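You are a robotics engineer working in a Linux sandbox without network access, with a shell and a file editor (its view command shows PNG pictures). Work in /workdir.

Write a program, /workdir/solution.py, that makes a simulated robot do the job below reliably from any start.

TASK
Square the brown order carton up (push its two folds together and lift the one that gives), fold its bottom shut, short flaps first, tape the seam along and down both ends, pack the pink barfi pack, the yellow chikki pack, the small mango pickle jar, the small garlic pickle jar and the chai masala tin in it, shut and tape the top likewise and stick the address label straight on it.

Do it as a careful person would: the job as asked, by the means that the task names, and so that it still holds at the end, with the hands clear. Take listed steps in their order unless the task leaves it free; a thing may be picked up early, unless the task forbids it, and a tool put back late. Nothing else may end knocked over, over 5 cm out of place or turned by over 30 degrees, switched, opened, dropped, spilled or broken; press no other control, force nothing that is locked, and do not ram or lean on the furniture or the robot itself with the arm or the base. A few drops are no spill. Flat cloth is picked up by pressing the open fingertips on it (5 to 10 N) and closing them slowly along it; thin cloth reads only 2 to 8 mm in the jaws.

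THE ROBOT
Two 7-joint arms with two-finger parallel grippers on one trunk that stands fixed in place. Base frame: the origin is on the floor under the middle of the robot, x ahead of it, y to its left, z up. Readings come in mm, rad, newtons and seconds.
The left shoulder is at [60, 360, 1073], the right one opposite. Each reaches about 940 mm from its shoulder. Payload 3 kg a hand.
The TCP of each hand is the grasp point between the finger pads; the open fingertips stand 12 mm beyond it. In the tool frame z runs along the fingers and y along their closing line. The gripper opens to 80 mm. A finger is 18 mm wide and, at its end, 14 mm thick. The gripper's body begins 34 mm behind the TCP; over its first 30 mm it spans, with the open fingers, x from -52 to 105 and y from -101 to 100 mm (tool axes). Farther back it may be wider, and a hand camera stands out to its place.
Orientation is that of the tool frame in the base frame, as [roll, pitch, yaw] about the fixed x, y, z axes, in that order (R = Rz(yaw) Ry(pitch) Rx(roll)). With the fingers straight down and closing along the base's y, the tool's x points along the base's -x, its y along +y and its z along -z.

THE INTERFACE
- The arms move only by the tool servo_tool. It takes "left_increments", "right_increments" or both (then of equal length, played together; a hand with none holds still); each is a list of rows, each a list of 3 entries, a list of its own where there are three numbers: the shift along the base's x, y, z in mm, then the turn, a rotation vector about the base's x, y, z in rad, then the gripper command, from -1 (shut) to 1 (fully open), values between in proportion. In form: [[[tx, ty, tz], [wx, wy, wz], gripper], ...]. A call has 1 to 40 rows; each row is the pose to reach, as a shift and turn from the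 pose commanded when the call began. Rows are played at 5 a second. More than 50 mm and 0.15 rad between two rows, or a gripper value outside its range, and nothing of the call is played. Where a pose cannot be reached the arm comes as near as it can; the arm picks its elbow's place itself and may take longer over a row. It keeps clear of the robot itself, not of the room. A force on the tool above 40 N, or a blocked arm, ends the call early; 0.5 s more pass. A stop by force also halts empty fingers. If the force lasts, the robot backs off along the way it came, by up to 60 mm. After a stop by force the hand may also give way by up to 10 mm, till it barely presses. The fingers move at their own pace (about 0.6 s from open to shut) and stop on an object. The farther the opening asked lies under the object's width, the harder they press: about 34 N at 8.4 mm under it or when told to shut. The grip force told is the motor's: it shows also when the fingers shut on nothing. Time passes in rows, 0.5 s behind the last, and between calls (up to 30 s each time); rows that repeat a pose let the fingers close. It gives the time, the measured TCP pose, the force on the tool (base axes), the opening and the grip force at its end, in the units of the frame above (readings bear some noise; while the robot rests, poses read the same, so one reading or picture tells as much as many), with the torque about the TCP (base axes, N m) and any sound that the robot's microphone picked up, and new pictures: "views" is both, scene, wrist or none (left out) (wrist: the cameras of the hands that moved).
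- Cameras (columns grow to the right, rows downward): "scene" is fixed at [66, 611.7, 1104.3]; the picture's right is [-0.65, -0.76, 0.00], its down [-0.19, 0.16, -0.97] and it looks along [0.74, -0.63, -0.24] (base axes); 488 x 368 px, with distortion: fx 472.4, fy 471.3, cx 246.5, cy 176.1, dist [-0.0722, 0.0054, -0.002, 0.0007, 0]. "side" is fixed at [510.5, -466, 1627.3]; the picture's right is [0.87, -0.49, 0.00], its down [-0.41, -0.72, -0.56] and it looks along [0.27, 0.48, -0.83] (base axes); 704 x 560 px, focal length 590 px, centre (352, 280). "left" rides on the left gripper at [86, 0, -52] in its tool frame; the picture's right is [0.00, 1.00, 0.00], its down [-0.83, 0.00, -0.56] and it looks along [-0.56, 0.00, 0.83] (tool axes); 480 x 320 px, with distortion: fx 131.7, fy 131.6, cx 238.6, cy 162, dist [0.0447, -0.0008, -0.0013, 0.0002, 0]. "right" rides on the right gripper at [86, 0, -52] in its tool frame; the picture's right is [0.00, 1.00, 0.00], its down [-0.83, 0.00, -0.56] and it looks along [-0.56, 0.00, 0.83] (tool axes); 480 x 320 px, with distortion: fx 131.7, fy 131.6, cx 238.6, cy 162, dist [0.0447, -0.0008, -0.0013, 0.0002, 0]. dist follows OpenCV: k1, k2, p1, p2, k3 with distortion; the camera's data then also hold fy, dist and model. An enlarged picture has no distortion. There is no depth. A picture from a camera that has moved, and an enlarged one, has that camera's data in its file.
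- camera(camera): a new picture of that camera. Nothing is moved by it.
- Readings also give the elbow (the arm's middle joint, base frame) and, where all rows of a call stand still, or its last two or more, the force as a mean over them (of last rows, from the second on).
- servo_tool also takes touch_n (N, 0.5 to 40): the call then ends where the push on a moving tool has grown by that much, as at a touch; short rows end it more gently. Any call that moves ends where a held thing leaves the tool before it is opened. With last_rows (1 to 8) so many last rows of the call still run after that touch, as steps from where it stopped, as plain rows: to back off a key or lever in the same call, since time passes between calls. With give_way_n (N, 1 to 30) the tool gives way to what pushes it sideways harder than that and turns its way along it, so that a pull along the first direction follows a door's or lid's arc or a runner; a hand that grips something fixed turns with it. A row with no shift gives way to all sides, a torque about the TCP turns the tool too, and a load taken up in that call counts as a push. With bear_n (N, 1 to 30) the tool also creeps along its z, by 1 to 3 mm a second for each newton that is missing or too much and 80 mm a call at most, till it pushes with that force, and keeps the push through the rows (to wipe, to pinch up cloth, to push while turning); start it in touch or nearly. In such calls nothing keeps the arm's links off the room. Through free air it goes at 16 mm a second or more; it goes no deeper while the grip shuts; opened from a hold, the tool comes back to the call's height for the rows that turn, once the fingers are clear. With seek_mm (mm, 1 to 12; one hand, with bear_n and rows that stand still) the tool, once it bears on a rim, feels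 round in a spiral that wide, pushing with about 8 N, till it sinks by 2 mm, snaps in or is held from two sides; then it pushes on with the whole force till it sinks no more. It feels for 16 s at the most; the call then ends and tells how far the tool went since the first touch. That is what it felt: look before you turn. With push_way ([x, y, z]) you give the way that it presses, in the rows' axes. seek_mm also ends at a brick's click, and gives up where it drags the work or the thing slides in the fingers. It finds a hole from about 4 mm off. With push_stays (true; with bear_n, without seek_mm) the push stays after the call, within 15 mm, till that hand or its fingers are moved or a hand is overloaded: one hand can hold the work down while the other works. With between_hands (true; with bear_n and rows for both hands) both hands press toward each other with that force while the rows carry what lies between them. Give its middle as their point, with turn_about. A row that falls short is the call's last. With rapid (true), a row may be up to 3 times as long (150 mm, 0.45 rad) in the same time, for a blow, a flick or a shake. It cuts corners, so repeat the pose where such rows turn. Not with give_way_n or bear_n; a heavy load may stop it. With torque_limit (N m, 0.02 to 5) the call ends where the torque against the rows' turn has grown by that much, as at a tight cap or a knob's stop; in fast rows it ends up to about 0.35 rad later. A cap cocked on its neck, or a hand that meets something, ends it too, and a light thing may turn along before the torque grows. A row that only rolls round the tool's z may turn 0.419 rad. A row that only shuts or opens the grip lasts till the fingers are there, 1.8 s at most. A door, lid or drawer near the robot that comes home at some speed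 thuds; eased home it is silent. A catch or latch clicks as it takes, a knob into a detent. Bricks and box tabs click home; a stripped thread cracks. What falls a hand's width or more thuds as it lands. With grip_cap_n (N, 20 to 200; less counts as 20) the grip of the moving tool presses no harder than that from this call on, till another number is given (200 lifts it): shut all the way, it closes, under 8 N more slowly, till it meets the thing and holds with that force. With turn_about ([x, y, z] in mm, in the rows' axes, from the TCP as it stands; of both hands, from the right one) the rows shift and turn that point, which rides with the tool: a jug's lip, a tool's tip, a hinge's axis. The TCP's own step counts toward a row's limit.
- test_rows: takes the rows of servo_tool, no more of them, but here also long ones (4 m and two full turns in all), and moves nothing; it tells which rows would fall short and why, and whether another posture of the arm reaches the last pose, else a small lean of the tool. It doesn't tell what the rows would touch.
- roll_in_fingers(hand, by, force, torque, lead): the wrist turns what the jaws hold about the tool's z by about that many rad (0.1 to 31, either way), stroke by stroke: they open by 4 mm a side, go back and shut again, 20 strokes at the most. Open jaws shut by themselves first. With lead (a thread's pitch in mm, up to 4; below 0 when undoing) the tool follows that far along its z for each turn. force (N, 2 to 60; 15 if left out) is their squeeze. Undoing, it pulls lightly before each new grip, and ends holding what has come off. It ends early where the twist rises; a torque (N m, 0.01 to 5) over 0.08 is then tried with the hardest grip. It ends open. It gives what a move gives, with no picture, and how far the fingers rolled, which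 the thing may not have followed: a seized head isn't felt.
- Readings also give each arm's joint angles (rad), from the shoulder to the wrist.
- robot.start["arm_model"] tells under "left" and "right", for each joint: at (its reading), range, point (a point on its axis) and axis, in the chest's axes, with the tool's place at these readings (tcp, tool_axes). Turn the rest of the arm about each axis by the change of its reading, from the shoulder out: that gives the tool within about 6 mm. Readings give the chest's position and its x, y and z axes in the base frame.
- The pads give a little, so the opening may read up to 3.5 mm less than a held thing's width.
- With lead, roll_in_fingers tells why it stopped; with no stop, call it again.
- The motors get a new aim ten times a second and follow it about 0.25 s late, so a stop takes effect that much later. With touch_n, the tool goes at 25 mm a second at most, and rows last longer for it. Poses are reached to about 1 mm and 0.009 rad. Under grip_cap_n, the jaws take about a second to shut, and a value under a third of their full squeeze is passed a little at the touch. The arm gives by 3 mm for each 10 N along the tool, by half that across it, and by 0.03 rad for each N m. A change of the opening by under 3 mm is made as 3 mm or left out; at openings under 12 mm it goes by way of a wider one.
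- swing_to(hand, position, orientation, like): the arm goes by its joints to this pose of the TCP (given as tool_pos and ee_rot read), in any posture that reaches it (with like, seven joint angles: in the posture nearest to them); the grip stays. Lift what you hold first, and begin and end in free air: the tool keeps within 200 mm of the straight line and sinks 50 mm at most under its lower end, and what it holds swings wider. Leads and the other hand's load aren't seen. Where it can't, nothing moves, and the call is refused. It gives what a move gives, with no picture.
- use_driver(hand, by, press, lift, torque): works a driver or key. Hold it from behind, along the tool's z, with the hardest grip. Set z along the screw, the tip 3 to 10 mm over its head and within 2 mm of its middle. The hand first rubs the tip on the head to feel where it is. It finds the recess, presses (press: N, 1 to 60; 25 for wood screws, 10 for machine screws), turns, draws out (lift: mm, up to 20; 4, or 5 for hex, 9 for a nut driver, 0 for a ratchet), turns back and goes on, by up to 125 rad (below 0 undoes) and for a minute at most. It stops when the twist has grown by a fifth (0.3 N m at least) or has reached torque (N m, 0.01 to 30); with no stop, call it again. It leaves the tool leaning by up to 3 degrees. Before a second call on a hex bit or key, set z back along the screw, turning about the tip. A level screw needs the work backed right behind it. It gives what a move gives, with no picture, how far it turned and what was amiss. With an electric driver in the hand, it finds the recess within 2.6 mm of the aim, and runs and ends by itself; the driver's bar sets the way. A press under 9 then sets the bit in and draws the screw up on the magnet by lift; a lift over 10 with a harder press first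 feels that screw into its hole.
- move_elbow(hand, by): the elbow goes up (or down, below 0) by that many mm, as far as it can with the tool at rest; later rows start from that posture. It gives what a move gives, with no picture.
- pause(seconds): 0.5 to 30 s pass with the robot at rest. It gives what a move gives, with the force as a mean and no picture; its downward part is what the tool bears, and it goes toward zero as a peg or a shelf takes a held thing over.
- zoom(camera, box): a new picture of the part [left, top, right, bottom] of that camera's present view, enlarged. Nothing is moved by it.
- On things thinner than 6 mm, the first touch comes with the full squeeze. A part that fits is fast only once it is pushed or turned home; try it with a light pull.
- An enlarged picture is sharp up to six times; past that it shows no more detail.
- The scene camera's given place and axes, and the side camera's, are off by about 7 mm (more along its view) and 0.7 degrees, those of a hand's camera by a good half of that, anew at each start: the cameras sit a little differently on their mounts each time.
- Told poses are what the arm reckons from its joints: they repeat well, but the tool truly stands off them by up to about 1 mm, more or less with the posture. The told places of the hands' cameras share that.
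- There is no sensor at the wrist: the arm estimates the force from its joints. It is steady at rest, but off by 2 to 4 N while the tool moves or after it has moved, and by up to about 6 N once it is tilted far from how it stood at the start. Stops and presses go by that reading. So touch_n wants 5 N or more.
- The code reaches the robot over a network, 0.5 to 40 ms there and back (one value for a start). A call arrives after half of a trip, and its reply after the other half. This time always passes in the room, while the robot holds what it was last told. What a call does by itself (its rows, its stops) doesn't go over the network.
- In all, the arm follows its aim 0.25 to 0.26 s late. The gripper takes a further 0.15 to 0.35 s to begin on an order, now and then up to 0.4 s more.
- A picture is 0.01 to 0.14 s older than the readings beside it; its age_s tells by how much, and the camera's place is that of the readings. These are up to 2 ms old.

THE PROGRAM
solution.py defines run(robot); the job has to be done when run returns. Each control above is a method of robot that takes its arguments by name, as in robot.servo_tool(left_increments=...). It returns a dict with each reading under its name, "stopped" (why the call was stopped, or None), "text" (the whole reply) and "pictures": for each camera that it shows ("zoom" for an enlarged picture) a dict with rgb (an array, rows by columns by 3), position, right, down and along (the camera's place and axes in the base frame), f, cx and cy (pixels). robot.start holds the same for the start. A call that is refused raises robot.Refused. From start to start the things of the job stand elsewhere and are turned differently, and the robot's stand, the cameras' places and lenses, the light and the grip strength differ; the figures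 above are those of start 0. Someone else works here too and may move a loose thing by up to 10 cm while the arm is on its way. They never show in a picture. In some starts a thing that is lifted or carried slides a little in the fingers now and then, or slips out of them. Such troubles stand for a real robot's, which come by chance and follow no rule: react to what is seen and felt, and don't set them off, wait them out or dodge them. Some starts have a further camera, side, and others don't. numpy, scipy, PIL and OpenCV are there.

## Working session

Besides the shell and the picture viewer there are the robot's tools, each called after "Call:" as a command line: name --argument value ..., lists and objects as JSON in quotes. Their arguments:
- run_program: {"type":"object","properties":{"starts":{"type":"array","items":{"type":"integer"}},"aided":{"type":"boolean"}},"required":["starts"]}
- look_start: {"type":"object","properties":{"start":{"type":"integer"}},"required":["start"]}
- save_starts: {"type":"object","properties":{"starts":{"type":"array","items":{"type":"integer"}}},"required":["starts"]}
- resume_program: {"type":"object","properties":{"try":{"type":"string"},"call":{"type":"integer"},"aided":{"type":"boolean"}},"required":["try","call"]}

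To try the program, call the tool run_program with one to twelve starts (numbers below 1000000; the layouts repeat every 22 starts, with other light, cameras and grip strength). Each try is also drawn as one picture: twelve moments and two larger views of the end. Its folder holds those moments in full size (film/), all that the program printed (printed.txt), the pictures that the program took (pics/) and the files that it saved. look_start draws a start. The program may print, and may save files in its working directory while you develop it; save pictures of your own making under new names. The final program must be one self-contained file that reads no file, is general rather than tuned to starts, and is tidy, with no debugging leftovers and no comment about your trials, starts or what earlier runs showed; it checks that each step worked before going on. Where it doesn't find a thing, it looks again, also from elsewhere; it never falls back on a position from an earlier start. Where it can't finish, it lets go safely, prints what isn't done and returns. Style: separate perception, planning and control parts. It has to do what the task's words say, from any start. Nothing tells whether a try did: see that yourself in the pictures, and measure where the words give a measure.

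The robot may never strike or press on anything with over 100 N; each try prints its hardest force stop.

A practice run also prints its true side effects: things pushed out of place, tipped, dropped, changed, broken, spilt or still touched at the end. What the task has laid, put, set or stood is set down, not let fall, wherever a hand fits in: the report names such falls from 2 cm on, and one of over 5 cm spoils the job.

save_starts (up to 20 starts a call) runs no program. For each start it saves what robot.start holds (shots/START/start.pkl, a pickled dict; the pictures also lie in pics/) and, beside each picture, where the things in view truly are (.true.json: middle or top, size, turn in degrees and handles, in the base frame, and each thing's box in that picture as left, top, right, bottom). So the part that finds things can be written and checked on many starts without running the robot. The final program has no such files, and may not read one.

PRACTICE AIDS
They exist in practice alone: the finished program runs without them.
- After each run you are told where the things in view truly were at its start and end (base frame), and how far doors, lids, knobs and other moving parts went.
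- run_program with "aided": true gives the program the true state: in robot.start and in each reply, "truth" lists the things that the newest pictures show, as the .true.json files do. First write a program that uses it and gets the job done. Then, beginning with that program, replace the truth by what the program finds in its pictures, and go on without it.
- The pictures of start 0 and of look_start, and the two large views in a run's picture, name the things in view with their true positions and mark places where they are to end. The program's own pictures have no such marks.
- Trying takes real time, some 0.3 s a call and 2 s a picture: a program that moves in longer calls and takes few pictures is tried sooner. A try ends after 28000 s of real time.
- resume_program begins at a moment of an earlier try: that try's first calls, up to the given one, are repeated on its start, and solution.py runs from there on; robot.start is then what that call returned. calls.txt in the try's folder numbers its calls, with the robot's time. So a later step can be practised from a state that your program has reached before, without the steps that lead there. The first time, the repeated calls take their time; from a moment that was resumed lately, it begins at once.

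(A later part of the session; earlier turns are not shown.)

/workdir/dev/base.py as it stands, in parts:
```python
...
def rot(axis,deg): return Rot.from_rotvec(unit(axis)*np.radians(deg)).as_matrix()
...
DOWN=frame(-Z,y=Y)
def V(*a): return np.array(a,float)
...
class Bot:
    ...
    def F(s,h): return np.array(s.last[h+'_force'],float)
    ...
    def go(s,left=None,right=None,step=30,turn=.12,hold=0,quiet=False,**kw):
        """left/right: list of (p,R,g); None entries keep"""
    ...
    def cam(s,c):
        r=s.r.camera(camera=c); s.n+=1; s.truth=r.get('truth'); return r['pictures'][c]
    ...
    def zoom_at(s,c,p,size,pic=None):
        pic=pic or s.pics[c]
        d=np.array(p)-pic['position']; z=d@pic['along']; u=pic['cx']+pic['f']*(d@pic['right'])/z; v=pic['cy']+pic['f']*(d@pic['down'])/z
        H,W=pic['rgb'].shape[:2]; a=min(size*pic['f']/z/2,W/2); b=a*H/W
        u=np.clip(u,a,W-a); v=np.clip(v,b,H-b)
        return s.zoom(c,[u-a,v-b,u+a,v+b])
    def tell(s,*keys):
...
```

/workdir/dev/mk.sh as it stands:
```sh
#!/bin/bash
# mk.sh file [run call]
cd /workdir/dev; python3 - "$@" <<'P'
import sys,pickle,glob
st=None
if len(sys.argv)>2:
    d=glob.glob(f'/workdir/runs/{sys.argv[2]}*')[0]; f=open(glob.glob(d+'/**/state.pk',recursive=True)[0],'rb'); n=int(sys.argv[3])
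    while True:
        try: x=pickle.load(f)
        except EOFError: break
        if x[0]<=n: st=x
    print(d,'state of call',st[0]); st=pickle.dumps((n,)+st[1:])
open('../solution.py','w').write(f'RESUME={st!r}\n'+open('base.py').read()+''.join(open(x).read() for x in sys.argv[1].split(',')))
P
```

View /tmp/a.png

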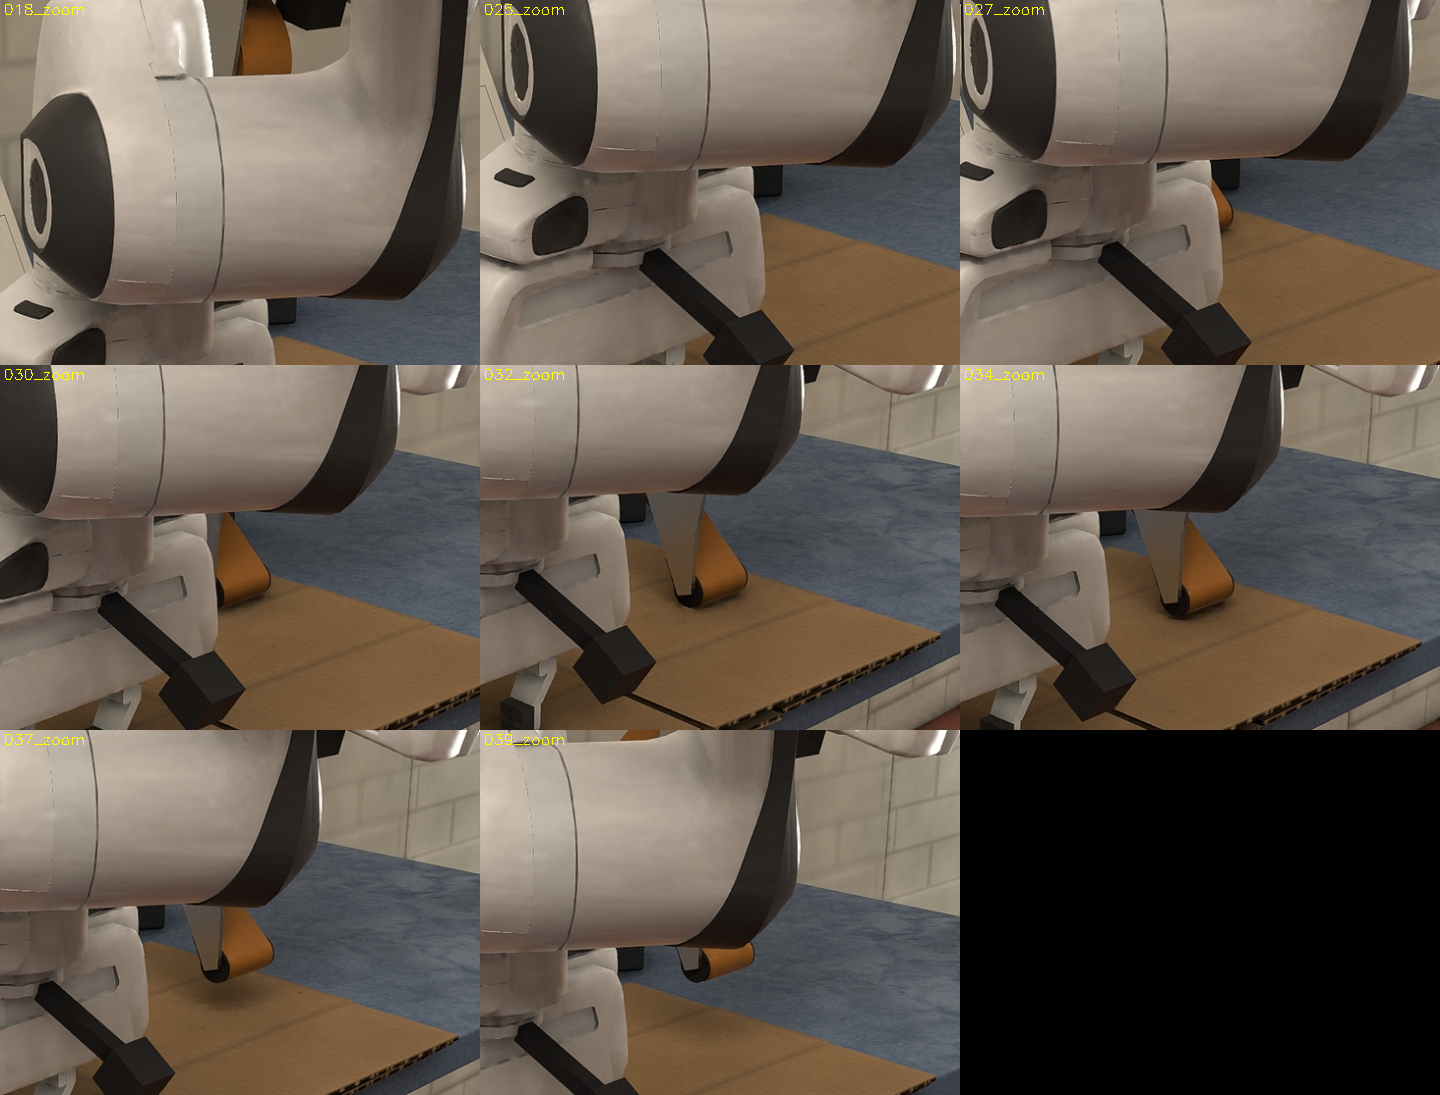

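View /workdir/runs/021_start0/film.png

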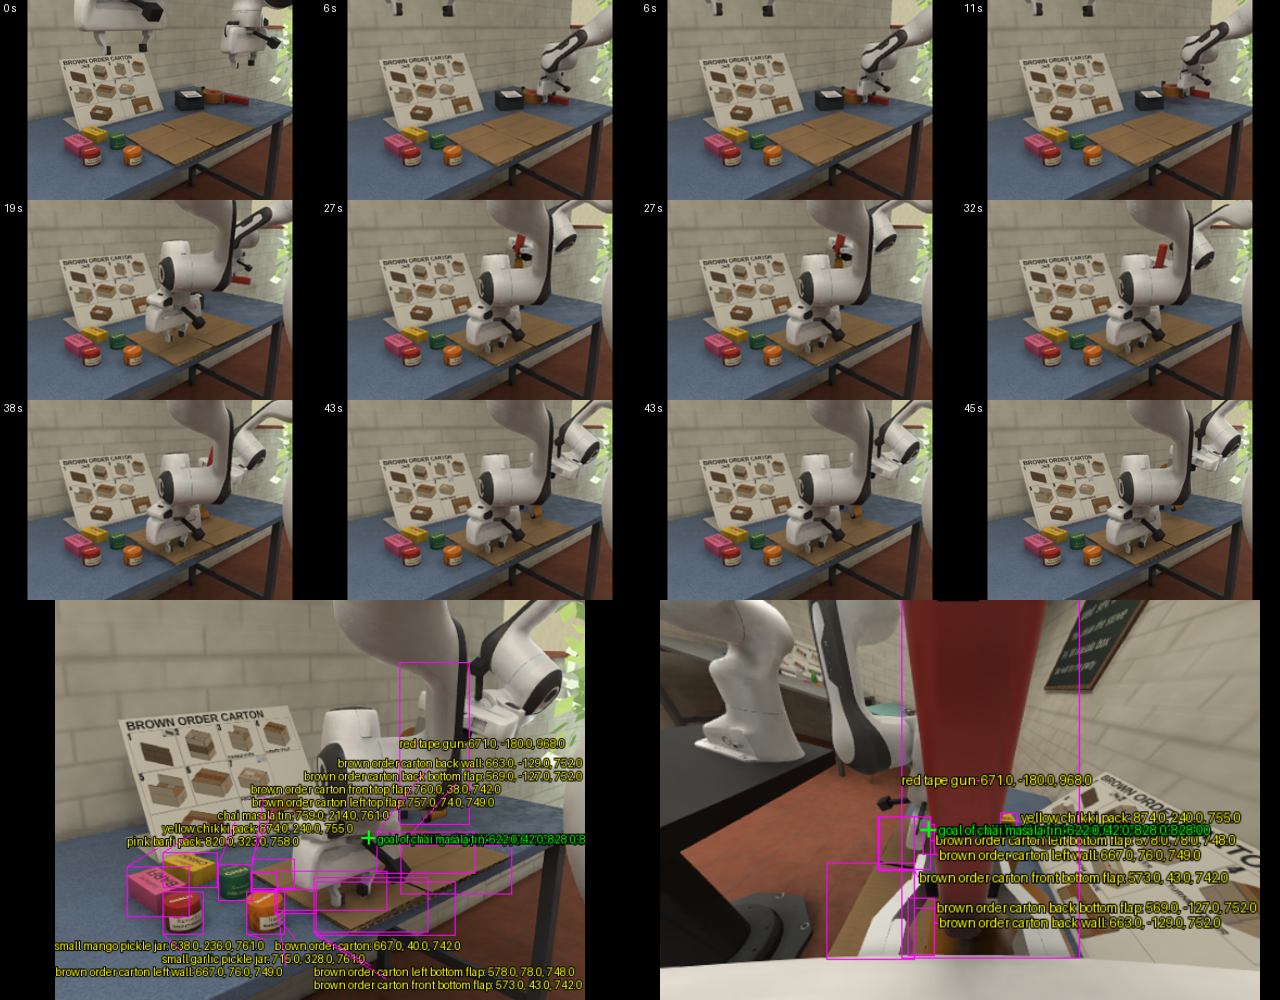

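```bash
cd /workdir/dev; cat > e7.py <<'E'
def run(robot):
    b=Bot(robot)
    C=rot(Z,-1); O=V(667,40,740); SH=-120
    P=lambda x,y,z: O+C@V(x,y,z)
    RL=C@rot(Z,-90)@DOWN; RR=C@rot(Z,90)@DOWN
    def look(*k): b.zoom_at('scene',P(0,-100,90),600); T=b.tell('right wall',*k); print('     ',T.get('brown order carton right wall',{}).get('pivot'),b.F('left'),b.F('right'))
    def st(th):
        t=np.radians(th); I=lambda xs,ys: np.interp(th,xs,ys)
        sh=I([2,30,80],[0,0,SH]); pre=I([2,12,45,90],[14,13,2.5,3]); tl=I([25,50],[0,8])
        corner=V(0,sh-120-170*np.cos(t)-3.5*np.sin(t),3.5+170*np.sin(t)+I([2,30,70,88],[4.5,1,1,-30]))
        Rl=rot(X,-tl)@rot(Z,-90)@DOWN
        tip=Rl@V(-9,0,12); z=2+18*np.sin(np.radians(tl))-tip[2]; blk=Rl@V(-52,0,-44)
        y=max(120+I([2,45],[-1.5,2.5])-tip[1],120+3.5/np.sin(t)-(z+blk[2]-3.5)/np.tan(t)-blk[1])
        return (P(0,sh+y-pre,z),C@Rl),(P(*(corner+V(0,-9+pre-I([62,86],[0,1.5]),0))),RR)
    for ths in((5,10,15,20,30,40,50,55,60,65,70,75),(80,83,86,90)):
        S=[st(t) for t in ths]
        b.go(left=[s[0] for s in S],right=[s[1] for s in S],step=8,hold=2)
    for k in range(5):
        if b.F('right')[2]>10: break
        b.go(right=(b.cmd['right'][0]-V(0,0,3),),step=3,hold=2)
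    look()
    l0=b.cmd['left'][0]
    b.go(left=[(l0+V(0,15,8),),(l0+V(0,30,80),),(l0+V(-150,150,280),)],step=25,quiet=True)
    def ov(th,r):
        t=np.radians(th); return (P(0,SH-120-r*np.cos(t)-3.5*np.sin(t)-9,3.5+r*np.sin(t)-3.5*np.cos(t)+12),)
    print(b.cmd['right'][0],ov(92,124))
    rr=lambda th: np.interp(th,[92,135],[122,108])
    b.go(right=[ov(t,rr(t)) for t in(96,100,105,110,120,130,140,150,160)],step=8,hold=2); look()
    b.go(right=[ov(t,108) for t in(150,140,130,120,110,100,90,80,70,60)],step=8,hold=2); look()
E
./mk.sh e7.py 008 6
```

```text
/workdir/runs/008_start0 state of call 6
```

Call:
resume_program --try "008_start0" --call 6 --aided true

```text
start 0: the program ran to its end; ended at 39 s after 11 calls; force stops 3, the hardest at 47 N; side effects: none; picture: runs/022_start0/film.png
truly, at the start (base frame, mm): brown order carton middle [666.0, 41.0, 742.0], turned -91.0 degrees; pink barfi pack middle [820.0, 323.0, 758.0], turned 4.0 degrees; brown order carton inside top [622.0, 42.0, 828.0], turned -91.0 degrees; yellow chikki pack middle [874.0, 240.0, 755.0], turned 12.0 degrees; small mango pickle jar middle [638.0, 236.0, 761.0], turned -77.0 degrees; small garlic pickle jar middle [715.0, 328.0, 761.0], turned -95.0 degrees; chai masala tin middle [759.0, 214.0, 761.0], turned -94.0 degrees; address label middle [885.0, -272.0, 815.0], turned -120.0 degrees; brown order carton back bottom flap middle [569.0, -127.0, 752.0], turned to 0.0 degrees (shut 90.0, open 0.0); brown order carton right bottom flap middle [572.0, -162.0, 745.0], turned to -0.0 degrees (shut 90.0, open 0.0); brown order carton back wall middle [663.0, -129.0, 752.0], turned to 178.0 degrees (shut 90.0, open 0.0); brown order carton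 front bottom flap middle [573.0, 43.0, 742.0], turned to 0.0 degrees (shut 90.0, open 0.0); brown order carton right wall middle [662.0, -164.0, 745.0], turned to 2.0 degrees (shut 90.0, open 0.0); brown order carton left bottom flap middle [577.0, 78.0, 749.0], turned to 0.0 degrees (shut 90.0, open 0.0); brown order carton left wall middle [667.0, 76.0, 749.0], turned to 2.0 degrees (shut 90.0, open 0.0); brown order carton back top flap middle [757.0, -131.0, 752.0], turned to 0.0 degrees (shut 90.0, open 0.0)
truly, at the end (base frame, mm): brown order carton middle [676.0, 35.0, 742.0], turned -92.0 degrees; pink barfi pack middle [820.0, 323.0, 758.0], turned 4.0 degrees; brown order carton inside top [632.0, 37.0, 828.0], turned -92.0 degrees; yellow chikki pack middle [874.0, 240.0, 755.0], turned 12.0 degrees; small mango pickle jar middle [638.0, 236.0, 761.0], turned -77.0 degrees; small garlic pickle jar middle [715.0, 328.0, 761.0], turned -95.0 degrees; chai masala tin middle [759.0, 214.0, 761.0], turned -94.0 degrees; address label middle [885.0, -272.0, 815.0], turned -120.0 degrees; brown order carton right wall middle [668.0, -166.0, 769.0], turned to 18.7 degrees (shut 90.0, open 0.0); brown order carton back wall middle [670.0, -126.0, 800.0], turned to 161.3 degrees (shut 90.0, open 0.0); brown order carton right bottom flap middle [579.0, -162.0, 769.0], turned to -0.0 degrees (shut 90.0, open 0.0); brown order carton right top flap middle [758.0, -169.0, 769.0], turned to -0.0 degrees (shut 90.0, open 0.0); brown order carton back bottom flap middle [576.0, -122.0, 800.0], turned to 0.0 degrees (shut 90.0, open 0.0); brown order carton back top flap middle [764.0, -129.0, 800.0], turned to 0.0 degrees (shut 90.0, open 0.0); label feeder middle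 [907.0, -285.0, 777.0], turned -120.0 degrees; red tape gun middle [859.0, -463.0, 769.0], turned 5.0 degrees
truly, parts that move: brown order carton back bottom flap turns from 90 (shut) to 0 (open) degrees: 0 at the start, 0 to 0 on the way, 0 at the end; brown order carton right bottom flap turns from 90 (shut) to 0 (open) degrees: -0 at the start, -0 to -0 on the way, -0 at the end; brown order carton back wall turns from 90 (shut) to 0 (open) degrees: 178 at the start, 102 to 178 on the way, 161.3 at the end; brown order carton front bottom flap turns from 90 (shut) to 0 (open) degrees: 0 at the start, 0 to 0.3 on the way, 0.3 at the end; brown order carton right wall turns from 90 (shut) to 0 (open) degrees: 2 at the start, 2 to 78 on the way, 18.7 at the end; brown order carton left bottom flap turns from 90 (shut) to 0 (open) degrees: 0 at the start, 0 to 0 on the way, 0 at the end; brown order carton left wall turns from 90 (shut) to 0 (open) degrees: 2 at the start, 2 to 78 on the way, 77.7 at the end; brown order carton back top flap turns from 90 (shut) to 0 (open) degrees: 0 at the start, 0 to 0 on the way, 0 at the end
#7 t=18 l [668.9 126.9 753.7] e[ 1.2 45.5 -1.4] a0.7 F[-0.6  2.1 -3.9] w48.1 r [ 661.5 -247.7  872.9] e[ -0.6  -5.4 -27.2] a0.2 F[-1.1 -3.3 -1.4] w48.1 stopped in row 21 (left hand): the force on the tool passed its limit at 40 N (the reading stops so far: 1, the hardest at 40 N
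#8 t=21 l [672.2  91.5 761.2] e[4.4 5.6 6.1] a3.3 F[-1.6  5.3  1.4] w48.1 r [ 665.5 -225.1  903.5] e[  2.9 -14.1  20. ] a0.9 F[ 0.3 -5.7 -1.7] w48.1 stopped in row 14 (right hand): the force on the tool passed its limit at 43 N (the readin stops so far: 2, the hardest at 43 N
#9 t=22 r [ 665.8 -226.1  903.1] e[ 0.3 -1.   2.6] a0.1 F[-2.9 -6.9  5.2] w48.1  stops so far: 2, the hardest at 43 N
#10 t=23 r [ 666.  -226.4  903. ] e[ 0.5 -1.3  5.5] a0.1 F[-4.6 -8.1 10.8] w48.1  stops so far: 2, the hardest at 43 N
   T: right wall=77.7
      [667.0, -178.0, 743.0] [-0.4  3.8  1.2] [-4.6 -8.1 10.8]
[ 665.5 -225.1  897.5] (array([ 662.7, -208.1,  879.5]),)
#13 t=28 r [ 667.4 -209.5  902.9] e[   3.  -100.8  107.2] a1.2 F[ 0.  -0.4 -2.6] w48.1 stopped in row 5 (right hand): the force on the tool passed its limit at 47 N (the reading stops so far: 3, the hardest at 47 N
   T: right wall=39.7
      [672.0, -86.0, 743.0] [ 0.7  0.5 -1.8] [ 0.  -0.4 -2.6]
#15 t=37 r [ 662.1 -243.6  859.2] e[ 0.  -0.4  1.6] a0.5 F[ 0.6 -0.4 -0.4] w48.1  stops so far: 3, the hardest at 47 N
#16 t=39 r [ 662.3 -266.5  849.1] e[ 0.6 -0.5  1.8] a0.5 F[-0.4 -2.2 -1. ] w48.1  stops so far: 3, the hardest at 47 N
   T: right wall=18.7
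      [672.0, -85.0, 743.0] [ 0.3  0.3 -2.3] [-0.4 -2.2 -1. ]
```

```bash
cd /workdir; python3 dev/mont.py - 3 480 zoom
```

```text
/workdir/runs/022_start0 3
```

View /tmp/a.png

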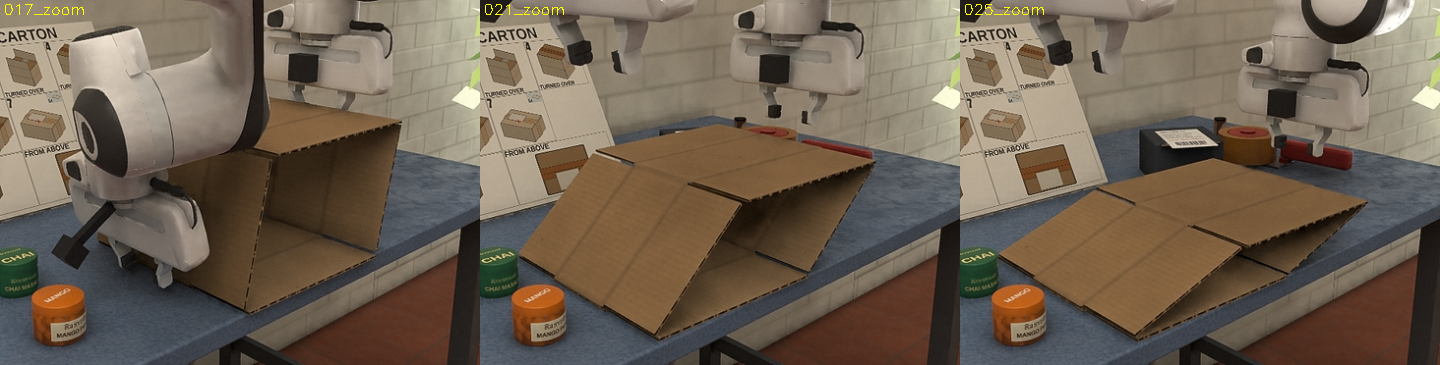

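```bash
cd /workdir/dev; cat > e7.py <<'E'
def run(robot):
    b=Bot(robot)
    C=rot(Z,-1); O=V(667,40,740); SH=-110
    P=lambda x,y,z: O+C@V(x,y,z)
    RL=C@rot(Z,-90)@DOWN; RR=C@rot(Z,90)@DOWN
    def look(*k): b.zoom_at('scene',P(0,-100,90),600); T=b.tell('right wall',*k); print('     ',T.get('brown order carton right wall',{}).get('pivot'))
    def st(th,sh):
        t=np.radians(th); I=lambda xs,ys: np.interp(th,xs,ys)
        pre=I([2,10,20,35,90],[14,11,5,1.5,1]); tl=I([40,65],[0,14])
        hov=np.radians(I([2,12,30,65,80],[0,0,1.8,1.8,0]))
        Q=lambda y,z: V(0,120+sh+(y*np.cos(hov)+z*np.sin(hov)),z*np.cos(hov)-y*np.sin(hov))
        corner=Q(-240-170*np.cos(t)-3.5*np.sin(t),3.5+170*np.sin(t))+V(0,0,I([2,30,78,88],[4.5,3,3,-30]))
        Rl=rot(X,-tl)@rot(Z,-90)@DOWN
        tip=Rl@V(-9,0,12); z=2+18*np.sin(np.radians(tl))-tip[2]+I([72,85],[0,6]); blk=Rl@V(-52,0,-44)
        y=max(120+I([2,45],[-1.5,2.5])-tip[1],120+3.5/np.sin(t+hov)-(z+blk[2]-3.5)/np.tan(t+hov)-blk[1])
        return (P(0,sh+y-pre,z),C@Rl),(P(*(corner+V(0,-9+pre,0))),RR)
    for ths,sh in(((5,10,15,20),0),((25,30,35,40),0),((40,),SH),((45,50,55,60),SH),((65,70,75,78),SH),((80,83,86,88,90),SH)):
        S=[st(t,sh) for t in ths]
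        b.go(left=[s[0] for s in S],right=[s[1] for s in S],step=8,hold=2); look()
        if b.last['stopped']: return
    for k in range(5):
        if b.F('right')[2]>10: break
        b.go(right=(b.cmd['right'][0]-V(0,0,3),),step=3,hold=2)
    l0=b.cmd['left'][0]
    b.go(left=[(l0+V(0,15,8),),(l0+V(0,30,80),),(l0+V(-150,150,280),)],step=25,quiet=True); look()
    def ov(th,r):
        t=np.radians(th); return (P(0,SH-120-r*np.cos(t)-3.5*np.sin(t)-9,3.5+r*np.sin(t)-3.5*np.cos(t)+12),)
    print(b.cmd['right'][0],ov(92,124))
    rr=lambda th: np.interp(th,[92,135],[122,108])
    b.go(right=[ov(t,rr(t)) for t in(96,100,105,110,120,130,140,150,160)],step=8,hold=2); look()
    if b.last['stopped']: return
    b.go(right=[ov(t,108) for t in(150,140,130,120,110,100,90,80,70,60)],step=8,hold=2); look()
E
./mk.sh e7.py 008 6
```

```text
/workdir/runs/008_start0 state of call 6
```

Call:
resume_program --try "008_start0" --call 6 --aided true

```text
start 0: the program ran to its end; ended at 30 s after 12 calls; force stops 1, the hardest at 40 N; side effects: order carton left is still touched; order carton right is still touched; picture: runs/023_start0/film.png
truly, at the start (base frame, mm): brown order carton middle [666.0, 41.0, 742.0], turned -91.0 degrees; pink barfi pack middle [820.0, 323.0, 758.0], turned 4.0 degrees; brown order carton inside top [622.0, 42.0, 828.0], turned -91.0 degrees; yellow chikki pack middle [874.0, 240.0, 755.0], turned 12.0 degrees; small mango pickle jar middle [638.0, 236.0, 761.0], turned -77.0 degrees; small garlic pickle jar middle [715.0, 328.0, 761.0], turned -95.0 degrees; chai masala tin middle [759.0, 214.0, 761.0], turned -94.0 degrees; address label middle [885.0, -272.0, 815.0], turned -120.0 degrees; brown order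 carton back bottom flap middle [569.0, -127.0, 752.0], turned to 0.0 degrees (shut 90.0, open 0.0); brown order carton right bottom flap middle [572.0, -162.0, 745.0], turned to -0.0 degrees (shut 90.0, open 0.0); brown order carton back wall middle [663.0, -129.0, 752.0], turned to 178.0 degrees (shut 90.0, open 0.0); brown order carton front bottom flap middle [573.0, 43.0, 742.0], turned to 0.0 degrees (shut 90.0, open 0.0); brown order carton right wall middle [662.0, -164.0, 745.0], turned to 2.0 degrees (shut 90.0, open 0.0); brown order carton left bottom flap middle [577.0, 78.0, 749.0], turned to 0.0 degrees (shut 90.0, open 0.0); brown order carton left wall middle [667.0, 76.0, 749.0], turned to 2.0 degrees (shut 90.0, open 0.0); brown order carton back top flap middle [757.0, -131.0, 752.0], turned to 0.0 degrees (shut 90.0, open 0.0)
truly, at the end (base frame, mm): brown order carton middle [665.0, -66.0, 742.0], turned -91.0 degrees; pink barfi pack middle [820.0, 323.0, 758.0], turned 4.0 degrees; brown order carton inside top [621.0, -66.0, 829.0], turned -91.0 degrees; yellow chikki pack middle [874.0, 240.0, 755.0], turned 12.0 degrees; small mango pickle jar middle [638.0, 236.0, 761.0], turned -77.0 degrees; small garlic pickle jar middle [715.0, 328.0, 761.0], turned -95.0 degrees; chai masala tin middle [759.0, 214.0, 761.0], turned -94.0 degrees; address label middle [885.0, -272.0, 815.0], turned -120.0 degrees; brown order carton right wall middle [664.0, -195.0, 828.0], turned to 85.1 degrees (shut 90.0, open 0.0); brown order carton left wall middle [667.0, 48.0, 829.0], turned to 85.1 degrees (shut 90.0, open 0.0); brown order carton right bottom flap middle [574.0, -194.0, 828.0], turned to -0.0 degrees (shut 90.0, open 0.0); brown order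 carton right top flap middle [754.0, -197.0, 828.0], turned to -0.0 degrees (shut 90.0, open 0.0); brown order carton left top flap middle [757.0, 47.0, 828.0], turned to 0.0 degrees (shut 90.0, open 0.0); brown order carton left bottom flap middle [577.0, 50.0, 829.0], turned to 0.0 degrees (shut 90.0, open 0.0); brown order carton back wall middle [665.0, -81.0, 915.0], turned to 94.9 degrees (shut 90.0, open 0.0); brown order carton back bottom flap middle [572.0, -79.0, 915.0], turned to 0.0 degrees (shut 90.0, open 0.0)
truly, parts that move: brown order carton back bottom flap turns from 90 (shut) to 0 (open) degrees: 0 at the start, 0 to 0 on the way, 0 at the end; brown order carton right bottom flap turns from 90 (shut) to 0 (open) degrees: -0 at the start, -0 to -0 on the way, -0 at the end; brown order carton back wall turns from 90 (shut) to 0 (open) degrees: 178 at the start, 94.9 to 178 on the way, 94.9 at the end; brown order carton front bottom flap turns from 90 (shut) to 0 (open) degrees: 0 at the start, 0 to 0 on the way, 0 at the end; brown order carton right wall turns from 90 (shut) to 0 (open) degrees: 2 at the start, 2 to 85.1 on the way, 85.1 at the end; brown order carton left bottom flap turns from 90 (shut) to 0 (open) degrees: 0 at the start, 0 to 0 on the way, 0 at the end; brown order carton left wall turns from 90 (shut) to 0 (open) degrees: 2 at the start, 2 to 85.1 on the way, 85.1 at the end; brown order carton back top flap turns from 90 (shut) to 0 (open) degrees: 0 at the start, 0 to 0 on the way, 0 at the end
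#7 t=16 l [669.7 167.9 754.1] e[0.5 3.7 0.1] a0.1 F[ 0.   5.7 -1.3] w48.1 r [ 662.  -247.8  810.8] e[-0.  -3.8  0. ] a0.3 F[ -0.2 -11.    0.2] w48.1  
   T: right wall=22.0
      [666.0, -81.0, 743.0]
#9 t=19 l [669.7 171.  753.9] e[ 0.4  1.4 -0.1] a0.2 F[ 0.1  2.4 -1.9] w48.1 r [ 662.8 -218.4  867. ] e[ 0.3 -2.1 -0.4] a0.2 F[-0.2 -5.2 -0.1] w48.1  
   T: right wall=38.2
      [666.0, -79.0, 753.0]
#11 t=23 l [667.9  59.8 753.7] e[ 0.6  0.2 -0.3] a0.1 F[-1.   4.3 -1.8] w48.1 r [ 660.3 -327.8  867.1] e[-0.3 -1.6 -0.3] a0.2 F[ 0.9 -3.1 -3. ] w48.1  
   T: right wall=39.8
      [664.0, -190.0, 751.0]
#13 t=26 l [667.5  63.  755.3] e[ 0.1  0.6 -0.2] a0.3 F[-1.2  1.4 -3.2] w48.1 r [ 661.  -281.3  903.6] e[-0.4 -0.5 -0.4] a0.1 F[-0.3 -3.4 -0.8] w48.1  
   T: right wall=60.6
      [664.0, -189.0, 749.0]
#15 t=28 l [668.2  78.4 758.7] e[0.5 0.8 0.1] a0.4 F[ 0.7  3.6 -0.5] w48.1 r [ 662.2 -236.7  914.8] e[ 0.  -0.8  0.8] a0.2 F[ 0.1 -4.2 -1.9] w48.1  
   T: right wall=77.4
      [664.0, -188.0, 743.0]
#17 t=30 l [668.2  89.2 761.5] e[ 0.3 -3.1 -0.3] a0.7 F[-0.1  1.9 -2.8] w48.1 r [ 662.6 -213.8  891.1] e[ -0.2 -12.3   7.6] a0.8 F[ 0.6 -3.1 -1. ] w48.1 stopped in row 8 (right hand): the force on the tool passed its limit at 40 N (the reading stops so far: 1, the hardest at 40 N
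   T: right wall=85.1
      [664.0, -186.0, 744.0]
```

```bash
cd /workdir; python3 dev/mont.py - 3 440 zoom
```

```text
/workdir/runs/023_start0 6
```

View /tmp/a.png

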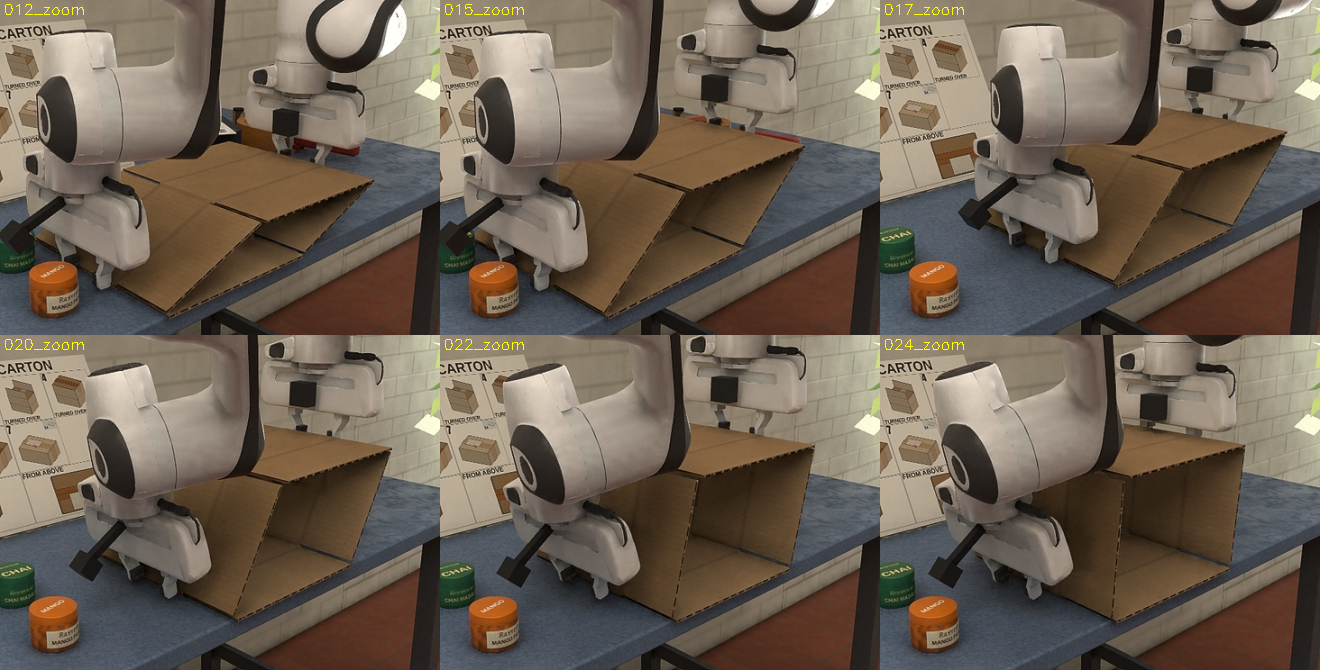

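```bash
cd /workdir/dev; cat > sq.py <<'E'
C=rot(Z,-1); O=V(667,40,740); SH=-110
P=lambda x,y,z: O+C@V(x,y,z)
RL=C@rot(Z,-90)@DOWN; RR=C@rot(Z,90)@DOWN
def st(th,sh,dz=3):
    t=np.radians(th); I=lambda xs,ys: np.interp(th,xs,ys)
    pre=I([2,10,20,35,90],[14,11,5,1.5,1]); tl=I([40,65],[0,14])
    hov=np.radians(I([2,12,30,65,80],[0,0,1.8,1.8,0]))
    Q=lambda y,z: V(0,120+sh+(y*np.cos(hov)+z*np.sin(hov)),z*np.cos(hov)-y*np.sin(hov))
    corner=Q(-240-170*np.cos(t)-3.5*np.sin(t),3.5+170*np.sin(t))+V(0,0,dz)
    Rl=rot(X,-tl)@rot(Z,-90)@DOWN
    tip=Rl@V(-9,0,12); z=2+18*np.sin(np.radians(tl))-tip[2]+I([72,85],[0,6]); blk=Rl@V(-52,0,-44)
    y=max(120+I([2,45],[-1.5,2.5])-tip[1],120+3.5/np.sin(t+hov)-(z+blk[2]-3.5)/np.tan(t+hov)-blk[1])
    return (P(0,sh+y-pre,z),C@Rl),(P(*(corner+V(0,-9+pre,0))),RR)
E
cat > e8.py <<'E'
def run(robot):
    b=Bot(robot)
    def look(*k): b.zoom_at('side',P(0,-230,170),200); T=b.tell('right wall',*k); print('     ',T.get('brown order carton right wall',{}).get('pivot'))
    S=[st(t,SH) for t in(82,86,90)]
    b.go(left=[s[0] for s in S],right=[s[1] for s in S],step=6,hold=2); look()
    for dz in range(-1,-50,-4):
        b.go(right=st(90,SH,dz)[1],step=2,hold=2)
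        if b.last['stopped'] or b.F('right')[2]>25: break
    look(); b.cam('right')
E
./mk.sh sq.py,e8.py 023 15
```

```text
/workdir/runs/023_start0 state of call 15
```

Call:
resume_program --try "023_start0" --call 15 --aided true

```text
start 0: the program ran to its end; ended at 38 s after 10 calls; force stops 0; side effects: order carton right is still touched; order carton left is still touched; picture: runs/024_start0/film.png
truly, at the start (base frame, mm): brown order carton middle [666.0, 41.0, 742.0], turned -91.0 degrees; pink barfi pack middle [820.0, 323.0, 758.0], turned 4.0 degrees; brown order carton inside top [622.0, 42.0, 828.0], turned -91.0 degrees; yellow chikki pack middle [874.0, 240.0, 755.0], turned 12.0 degrees; small mango pickle jar middle [638.0, 236.0, 761.0], turned -77.0 degrees; small garlic pickle jar middle [715.0, 328.0, 761.0], turned -95.0 degrees; chai masala tin middle [759.0, 214.0, 761.0], turned -94.0 degrees; address label middle [885.0, -272.0, 815.0], turned -120.0 degrees; brown order carton back bottom flap middle [569.0, -127.0, 752.0], turned to 0.0 degrees (shut 90.0, open 0.0); brown order carton right bottom flap middle [572.0, -162.0, 745.0], turned to -0.0 degrees (shut 90.0, open 0.0); brown order carton back wall middle [663.0, -129.0, 752.0], turned to 178.0 degrees (shut 90.0, open 0.0); brown order carton front bottom flap middle [573.0, 43.0, 742.0], turned to 0.0 degrees (shut 90.0, open 0.0); brown order carton right wall middle [662.0, -164.0, 745.0], turned to 2.0 degrees (shut 90.0, open 0.0); brown order carton left bottom flap middle [577.0, 78.0, 749.0], turned to 0.0 degrees (shut 90.0, open 0.0); brown order carton left wall middle [667.0, 76.0, 749.0], turned to 2.0 degrees (shut 90.0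, open 0.0); brown order carton back top flap middle [757.0, -131.0, 752.0], turned to 0.0 degrees (shut 90.0, open 0.0)
truly, at the end (base frame, mm): brown order carton middle [666.0, -68.0, 742.0], turned -91.0 degrees; pink barfi pack middle [820.0, 323.0, 758.0], turned 4.0 degrees; brown order carton inside top [621.0, -67.0, 828.0], turned -91.0 degrees; yellow chikki pack middle [874.0, 240.0, 755.0], turned 12.0 degrees; small mango pickle jar middle [638.0, 236.0, 761.0], turned -77.0 degrees; small garlic pickle jar middle [715.0, 328.0, 761.0], turned -95.0 degrees; chai masala tin middle [759.0, 214.0, 761.0], turned -94.0 degrees; address label middle [885.0, -272.0, 815.0], turned -120.0 degrees; brown order carton left wall middle [667.0, 53.0, 829.0], turned to 89.6 degrees (shut 90.0, open 0.0); brown order carton right wall middle [664.0, -190.0, 829.0], turned to 89.6 degrees (shut 90.0, open 0.0); brown order carton left bottom flap middle [577.0, 54.0, 829.0], turned to 0.0 degrees (shut 90.0, open 0.0); brown order carton right bottom flap middle [574.0, -189.0, 828.0], turned to -0.0 degrees (shut 90.0, open 0.0); brown order carton right top flap middle [754.0, -192.0, 828.0], turned to -0.0 degrees (shut 90.0, open 0.0); brown order carton left top flap middle [757.0, 52.0, 829.0], turned to 0.0 degrees (shut 90.0, open 0.0); brown order carton back wall middle [666.0, -69.0, 915.0], turned to 90.4 degrees (shut 90.0, open 0.0); brown order carton back bottom flap middle [572.0, -68.0, 915.0], turned to 0.0 degrees (shut 90.0, open 0.0)
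truly, parts that move: brown order carton back bottom flap turns from 90 (shut) to 0 (open) degrees: 0 at the start, 0 to 0 on the way, 0 at the end; brown order carton right bottom flap turns from 90 (shut) to 0 (open) degrees: -0 at the start, -0 to -0 on the way, -0 at the end; brown order carton back wall turns from 90 (shut) to 0 (open) degrees: 178 at the start, 90.4 to 178 on the way, 90.4 at the end; brown order carton front bottom flap turns from 90 (shut) to 0 (open) degrees: 0 at the start, 0 to 0 on the way, 0 at the end; brown order carton right wall turns from 90 (shut) to 0 (open) degrees: 2 at the start, 2 to 89.6 on the way, 89.6 at the end; brown order carton left bottom flap turns from 90 (shut) to 0 (open) degrees: 0 at the start, 0 to 0 on the way, 0 at the end; brown order carton left wall turns from 90 (shut) to 0 (open) degrees: 2 at the start, 2 to 89.6 on the way, 89.6 at the end; brown order carton back top flap turns from 90 (shut) to 0 (open) degrees: 0 at the start, 0 to 0 on the way, 0 at the end
#16 t=30 l [667.7  93.8 760.6] e[-0.2  1.5 -1.2] a0.2 F[ 0.8  2.6 -2.4] w48.1 r [ 663.1 -201.8  919.4] e[ 0.3 -0.3  2.9] a0.3 F[-0.9 -3.7  3.2] w48.1  
   T: right wall=89.3
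      [665.0, -188.0, 743.0]
#18 t=31 r [ 663.6 -201.7  913.6] e[ 0.8 -0.2  1.1] a0.2 F[-0.7 -4.2  0.5] w48.1  
#19 t=33 r [ 663.1 -202.   908.9] e[ 0.3 -0.5  0.4] a0.2 F[-0.3 -4.2  0.1] w48.1  
#20 t=34 r [ 662.9 -202.1  907.7] e[ 0.1 -0.6  3.2] a0.2 F[-2.  -4.3  5. ] w48.1  
#21 t=35 r [ 663.1 -201.6  907.5] e[ 0.3 -0.1  7. ] a0.5 F[-4.2 -4.8 12.4] w48.3  
#22 t=37 r [ 663.5 -201.1  907.2] e[ 0.7  0.4 10.7] a0.8 F[-4.7 -4.8 19.7] w48.5  
#23 t=38 r [ 663.8 -201.   907. ] e[ 1.   0.5 14.5] a1.0 F[-6.7 -5.5 27.5] w48.8  
   T: right wall=89.6
      [664.0, -188.0, 743.0]
```

```bash
cd /workdir; python3 dev/mont.py - 3 440
```

```text
/workdir/runs/024_start0 3
```

View /tmp/a.png

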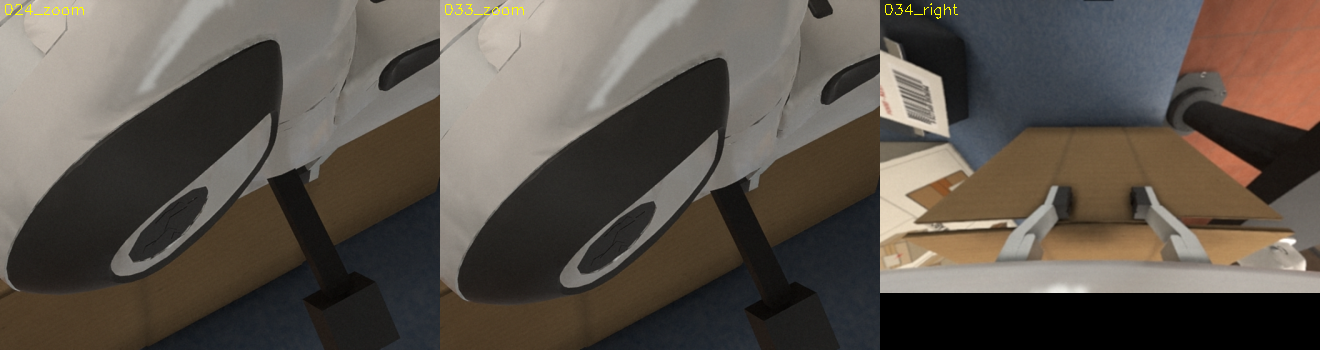

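```bash
cd /workdir/dev; cat > e8.py <<'E'
def run(robot):
    b=Bot(robot)
    def look(*k): b.zoom_at('scene',P(0,-100,90),600); T=b.tell('right wall',*k); print('     ',T.get('brown order carton right wall',{}).get('pivot'))
    l0=b.cmd['left'][0]
    b.go(left=[(l0+V(0,15,8),),(l0+V(0,30,80),),(l0+V(-150,150,280),)],step=25,quiet=True); look()
    def ov(th,r):
        t=np.radians(th); return (P(0,SH+2-120-r*np.cos(t)-3.5*np.sin(t)-9,3.5+r*np.sin(t)-3.5*np.cos(t)+12),)
    print(b.cmd['right'][0],ov(90,146))
    rr=lambda th: np.interp(th,[90,135],[145,128])
    b.go(right=[ov(t,rr(t)) for t in(93,96,100,105,110)],step=8,hold=2); look()
    b.go(right=[ov(t,rr(t)) for t in(120,130,140,150,160)],step=8,hold=2); look()
    if b.last['stopped']: return
    b.go(right=[ov(t,128) for t in(150,140,130,120,110,100,90,80,70,60)],step=8,hold=2); look()
E
./mk.sh sq.py,e8.py 024 21
```

```text
/workdir/runs/024_start0 state of call 21
```

Call:
resume_program --try "024_start0" --call 21 --aided true

```text
start 0: the program ran to its end; ended at 53 s after 8 calls; force stops 0; side effects: none; picture: runs/025_start0/film.png
truly, at the start (base frame, mm): brown order carton middle [666.0, 41.0, 742.0], turned -91.0 degrees; pink barfi pack middle [820.0, 323.0, 758.0], turned 4.0 degrees; brown order carton inside top [622.0, 42.0, 828.0], turned -91.0 degrees; yellow chikki pack middle [874.0, 240.0, 755.0], turned 12.0 degrees; small mango pickle jar middle [638.0, 236.0, 761.0], turned -77.0 degrees; small garlic pickle jar middle [715.0, 328.0, 761.0], turned -95.0 degrees; chai masala tin middle [759.0, 214.0, 761.0], turned -94.0 degrees; address label middle [885.0, -272.0, 815.0], turned -120.0 degrees; brown order carton back bottom flap middle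 [569.0, -127.0, 752.0], turned to 0.0 degrees (shut 90.0, open 0.0); brown order carton right bottom flap middle [572.0, -162.0, 745.0], turned to -0.0 degrees (shut 90.0, open 0.0); brown order carton back wall middle [663.0, -129.0, 752.0], turned to 178.0 degrees (shut 90.0, open 0.0); brown order carton front bottom flap middle [573.0, 43.0, 742.0], turned to 0.0 degrees (shut 90.0, open 0.0); brown order carton right wall middle [662.0, -164.0, 745.0], turned to 2.0 degrees (shut 90.0, open 0.0); brown order carton left bottom flap middle [577.0, 78.0, 749.0], turned to 0.0 degrees (shut 90.0, open 0.0); brown order carton left wall middle [667.0, 76.0, 749.0], turned to 2.0 degrees (shut 90.0, open 0.0); brown order carton back top flap middle [757.0, -131.0, 752.0], turned to 0.0 degrees (shut 90.0, open 0.0)
truly, at the end (base frame, mm): brown order carton middle [669.0, 207.0, 742.0], turned -91.0 degrees; pink barfi pack middle [836.0, 365.0, 758.0], turned -37.0 degrees; brown order carton inside top [624.0, 208.0, 828.0], turned -91.0 degrees; yellow chikki pack middle [874.0, 240.0, 755.0], turned 12.0 degrees; small mango pickle jar middle [638.0, 355.0, 761.0], turned -84.0 degrees; small garlic pickle jar middle [711.0, 354.0, 761.0], turned -100.0 degrees; chai masala tin middle [765.0, 350.0, 761.0], turned -109.0 degrees; address label middle [885.0, -272.0, 815.0], turned -120.0 degrees; label feeder middle [907.0, -285.0, 777.0], turned -120.0 degrees; brown order carton left bottom flap middle [580.0, 252.0, 780.0], turned to 0.0 degrees (shut 90.0, open 0.0); brown order carton right wall middle [665.0, 8.0, 776.0], turned to 23.8 degrees (shut 90.0, open 0.0); brown order carton right top flap middle [755.0, 7.0, 776.0], turned to -0.0 degrees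 (shut 90.0, open 0.0); brown order carton back bottom flap middle [572.0, 53.0, 814.0], turned to 0.0 degrees (shut 90.0, open 0.0); brown order carton right bottom flap middle [575.0, 10.0, 776.0], turned to -0.0 degrees (shut 90.0, open 0.0); brown order carton left wall middle [670.0, 250.0, 780.0], turned to 23.8 degrees (shut 90.0, open 0.0); brown order carton front bottom flap middle [575.0, 209.0, 742.0], turned to 0.1 degrees (shut 90.0, open 0.0)
truly, parts that move: brown order carton back bottom flap turns from 90 (shut) to 0 (open) degrees: 0 at the start, 0 to 0 on the way, 0 at the end; brown order carton right bottom flap turns from 90 (shut) to 0 (open) degrees: -0 at the start, -0 to -0 on the way, -0 at the end; brown order carton back wall turns from 90 (shut) to 0 (open) degrees: 178 at the start, 90.3 to 178 on the way, 156.2 at the end; brown order carton front bottom flap turns from 90 (shut) to 0 (open) degrees: 0 at the start, 0 to 0.1 on the way, 0.1 at the end; brown order carton right wall turns from 90 (shut) to 0 (open) degrees: 2 at the start, 2 to 89.7 on the way, 23.8 at the end; brown order carton left bottom flap turns from 90 (shut) to 0 (open) degrees: 0 at the start, 0 to 0 on the way, 0 at the end; brown order carton left wall turns from 90 (shut) to 0 (open) degrees: 2 at the start, 2 to 89.7 on the way, 23.8 at the end; brown order carton back top flap turns from 90 (shut) to 0 (open) degrees: 0 at the start, 0 to 0 on the way, 0 at the end
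   T: right wall=89.7
      [664.0, -188.0, 743.0]
[ 662.8 -201.5  900.5] (array([ 662.8, -200.5,  901.5]),)
#24 t=42 r [ 663.9 -153.5  885.1] e[ 0.3 -0.2 -0.8] a0.2 F[-0.3 -1.9 -1.7] w48.1  
   T: right wall=53.1
      [665.0, -40.0, 743.0]
#26 t=46 r [665.2 -78.3 802.9] e[ 0.3 -0.4  0.3] a0.2 F[ 1.2 -2.7 -2.1] w48.1  
   T: right wall=23.8
      [667.0, 87.0, 743.0]
#28 t=53 r [ 661.4 -264.2  864.6] e[-0.3 -0.2 -0. ] a0.1 F[-0.1 -0.1 -1.8] w48.1  
   T: right wall=23.8
      [667.0, 87.0, 743.0]
```

```bash
cd /workdir; python3 dev/mont.py - 4 360
```

```text
/workdir/runs/025_start0 4
```

View /tmp/a.png

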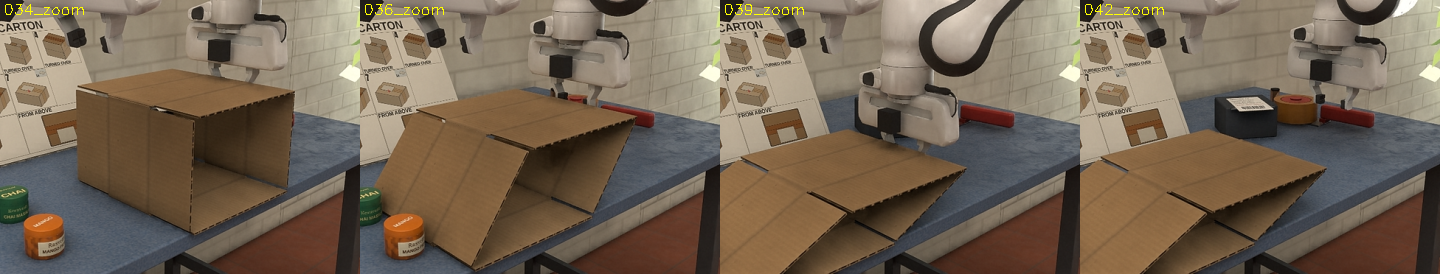

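```bash
cd /workdir/dev; cat > e8.py <<'E'
def run(robot):
    b=Bot(robot)
    def look(*k): b.zoom_at('scene',P(0,-100,90),600); T=b.tell('right wall',*k); print('     ',T.get('brown order carton right wall',{}).get('pivot'))
    Rr=rot(X,7)@rot(Z,90)@DOWN
    def rt(th,d):
        t=np.radians(th); r=170-d
        return (P(*(V(0,SH+2-120-r*np.cos(t)-3.5*np.sin(t),3.5+r*np.sin(t))-Rr@V(-9,0,12))),C@Rr)
    b.go(left=[st(t,SH)[0] for t in(83,90)],right=[rt(83,12),rt(90,14)],step=6,hold=2); look()
    b.go(right=rt(90,45),step=6,hold=2)
    b.go(right=rt(90,62),step=3,touch_n=9); b.go(right=(b.cmd['right'][0]-V(0,0,2),),hold=2)
    l0=b.cmd['left'][0]
    def top(th,pre):
        t=np.radians(th); return (P(0,SH+75-170*np.cos(t),7+(170-pre)*np.sin(t)+12),RL,.2)
    b.go(left=[(l0+V(0,15,8),),(l0+V(0,30,80),),(l0+V(0,30,200),RL),top(90,-15)],step=25,quiet=True); look()
    b.go(left=top(90,3),step=4,hold=2)
    r0=b.cmd['right'][0]
    b.go(right=[(r0+V(0,-10,10),),(r0+V(0,-100,60),)],step=20); look()
    pre=lambda th: np.interp(th,[90,115,135],[3,3,1])
    for mx,n in((160,0),(160,1),(168,1)):
        b.go(left=[top(t,pre(t)) for t in(95,100,110,120,130,140,150,mx)],step=12,hold=2); look()
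        if b.last['stopped']: return
        for k in range(n): robot.pause(seconds=30); b.n+=1
        b.go(left=[top(t,pre(t)) for t in(150,140,130,120,110,100,90)]+[top(90,-15)],step=12,hold=4); look()
        T=b.tell('right wall'); th=T['brown order carton right wall']['now']
        if th<75: break
        b.go(left=[top(th,-15),top(th,3),top((th+90)/2,3)],step=6,quiet=True)
E
./mk.sh sq.py,e8.py 023 15
```

```text
/workdir/runs/023_start0 state of call 15
```

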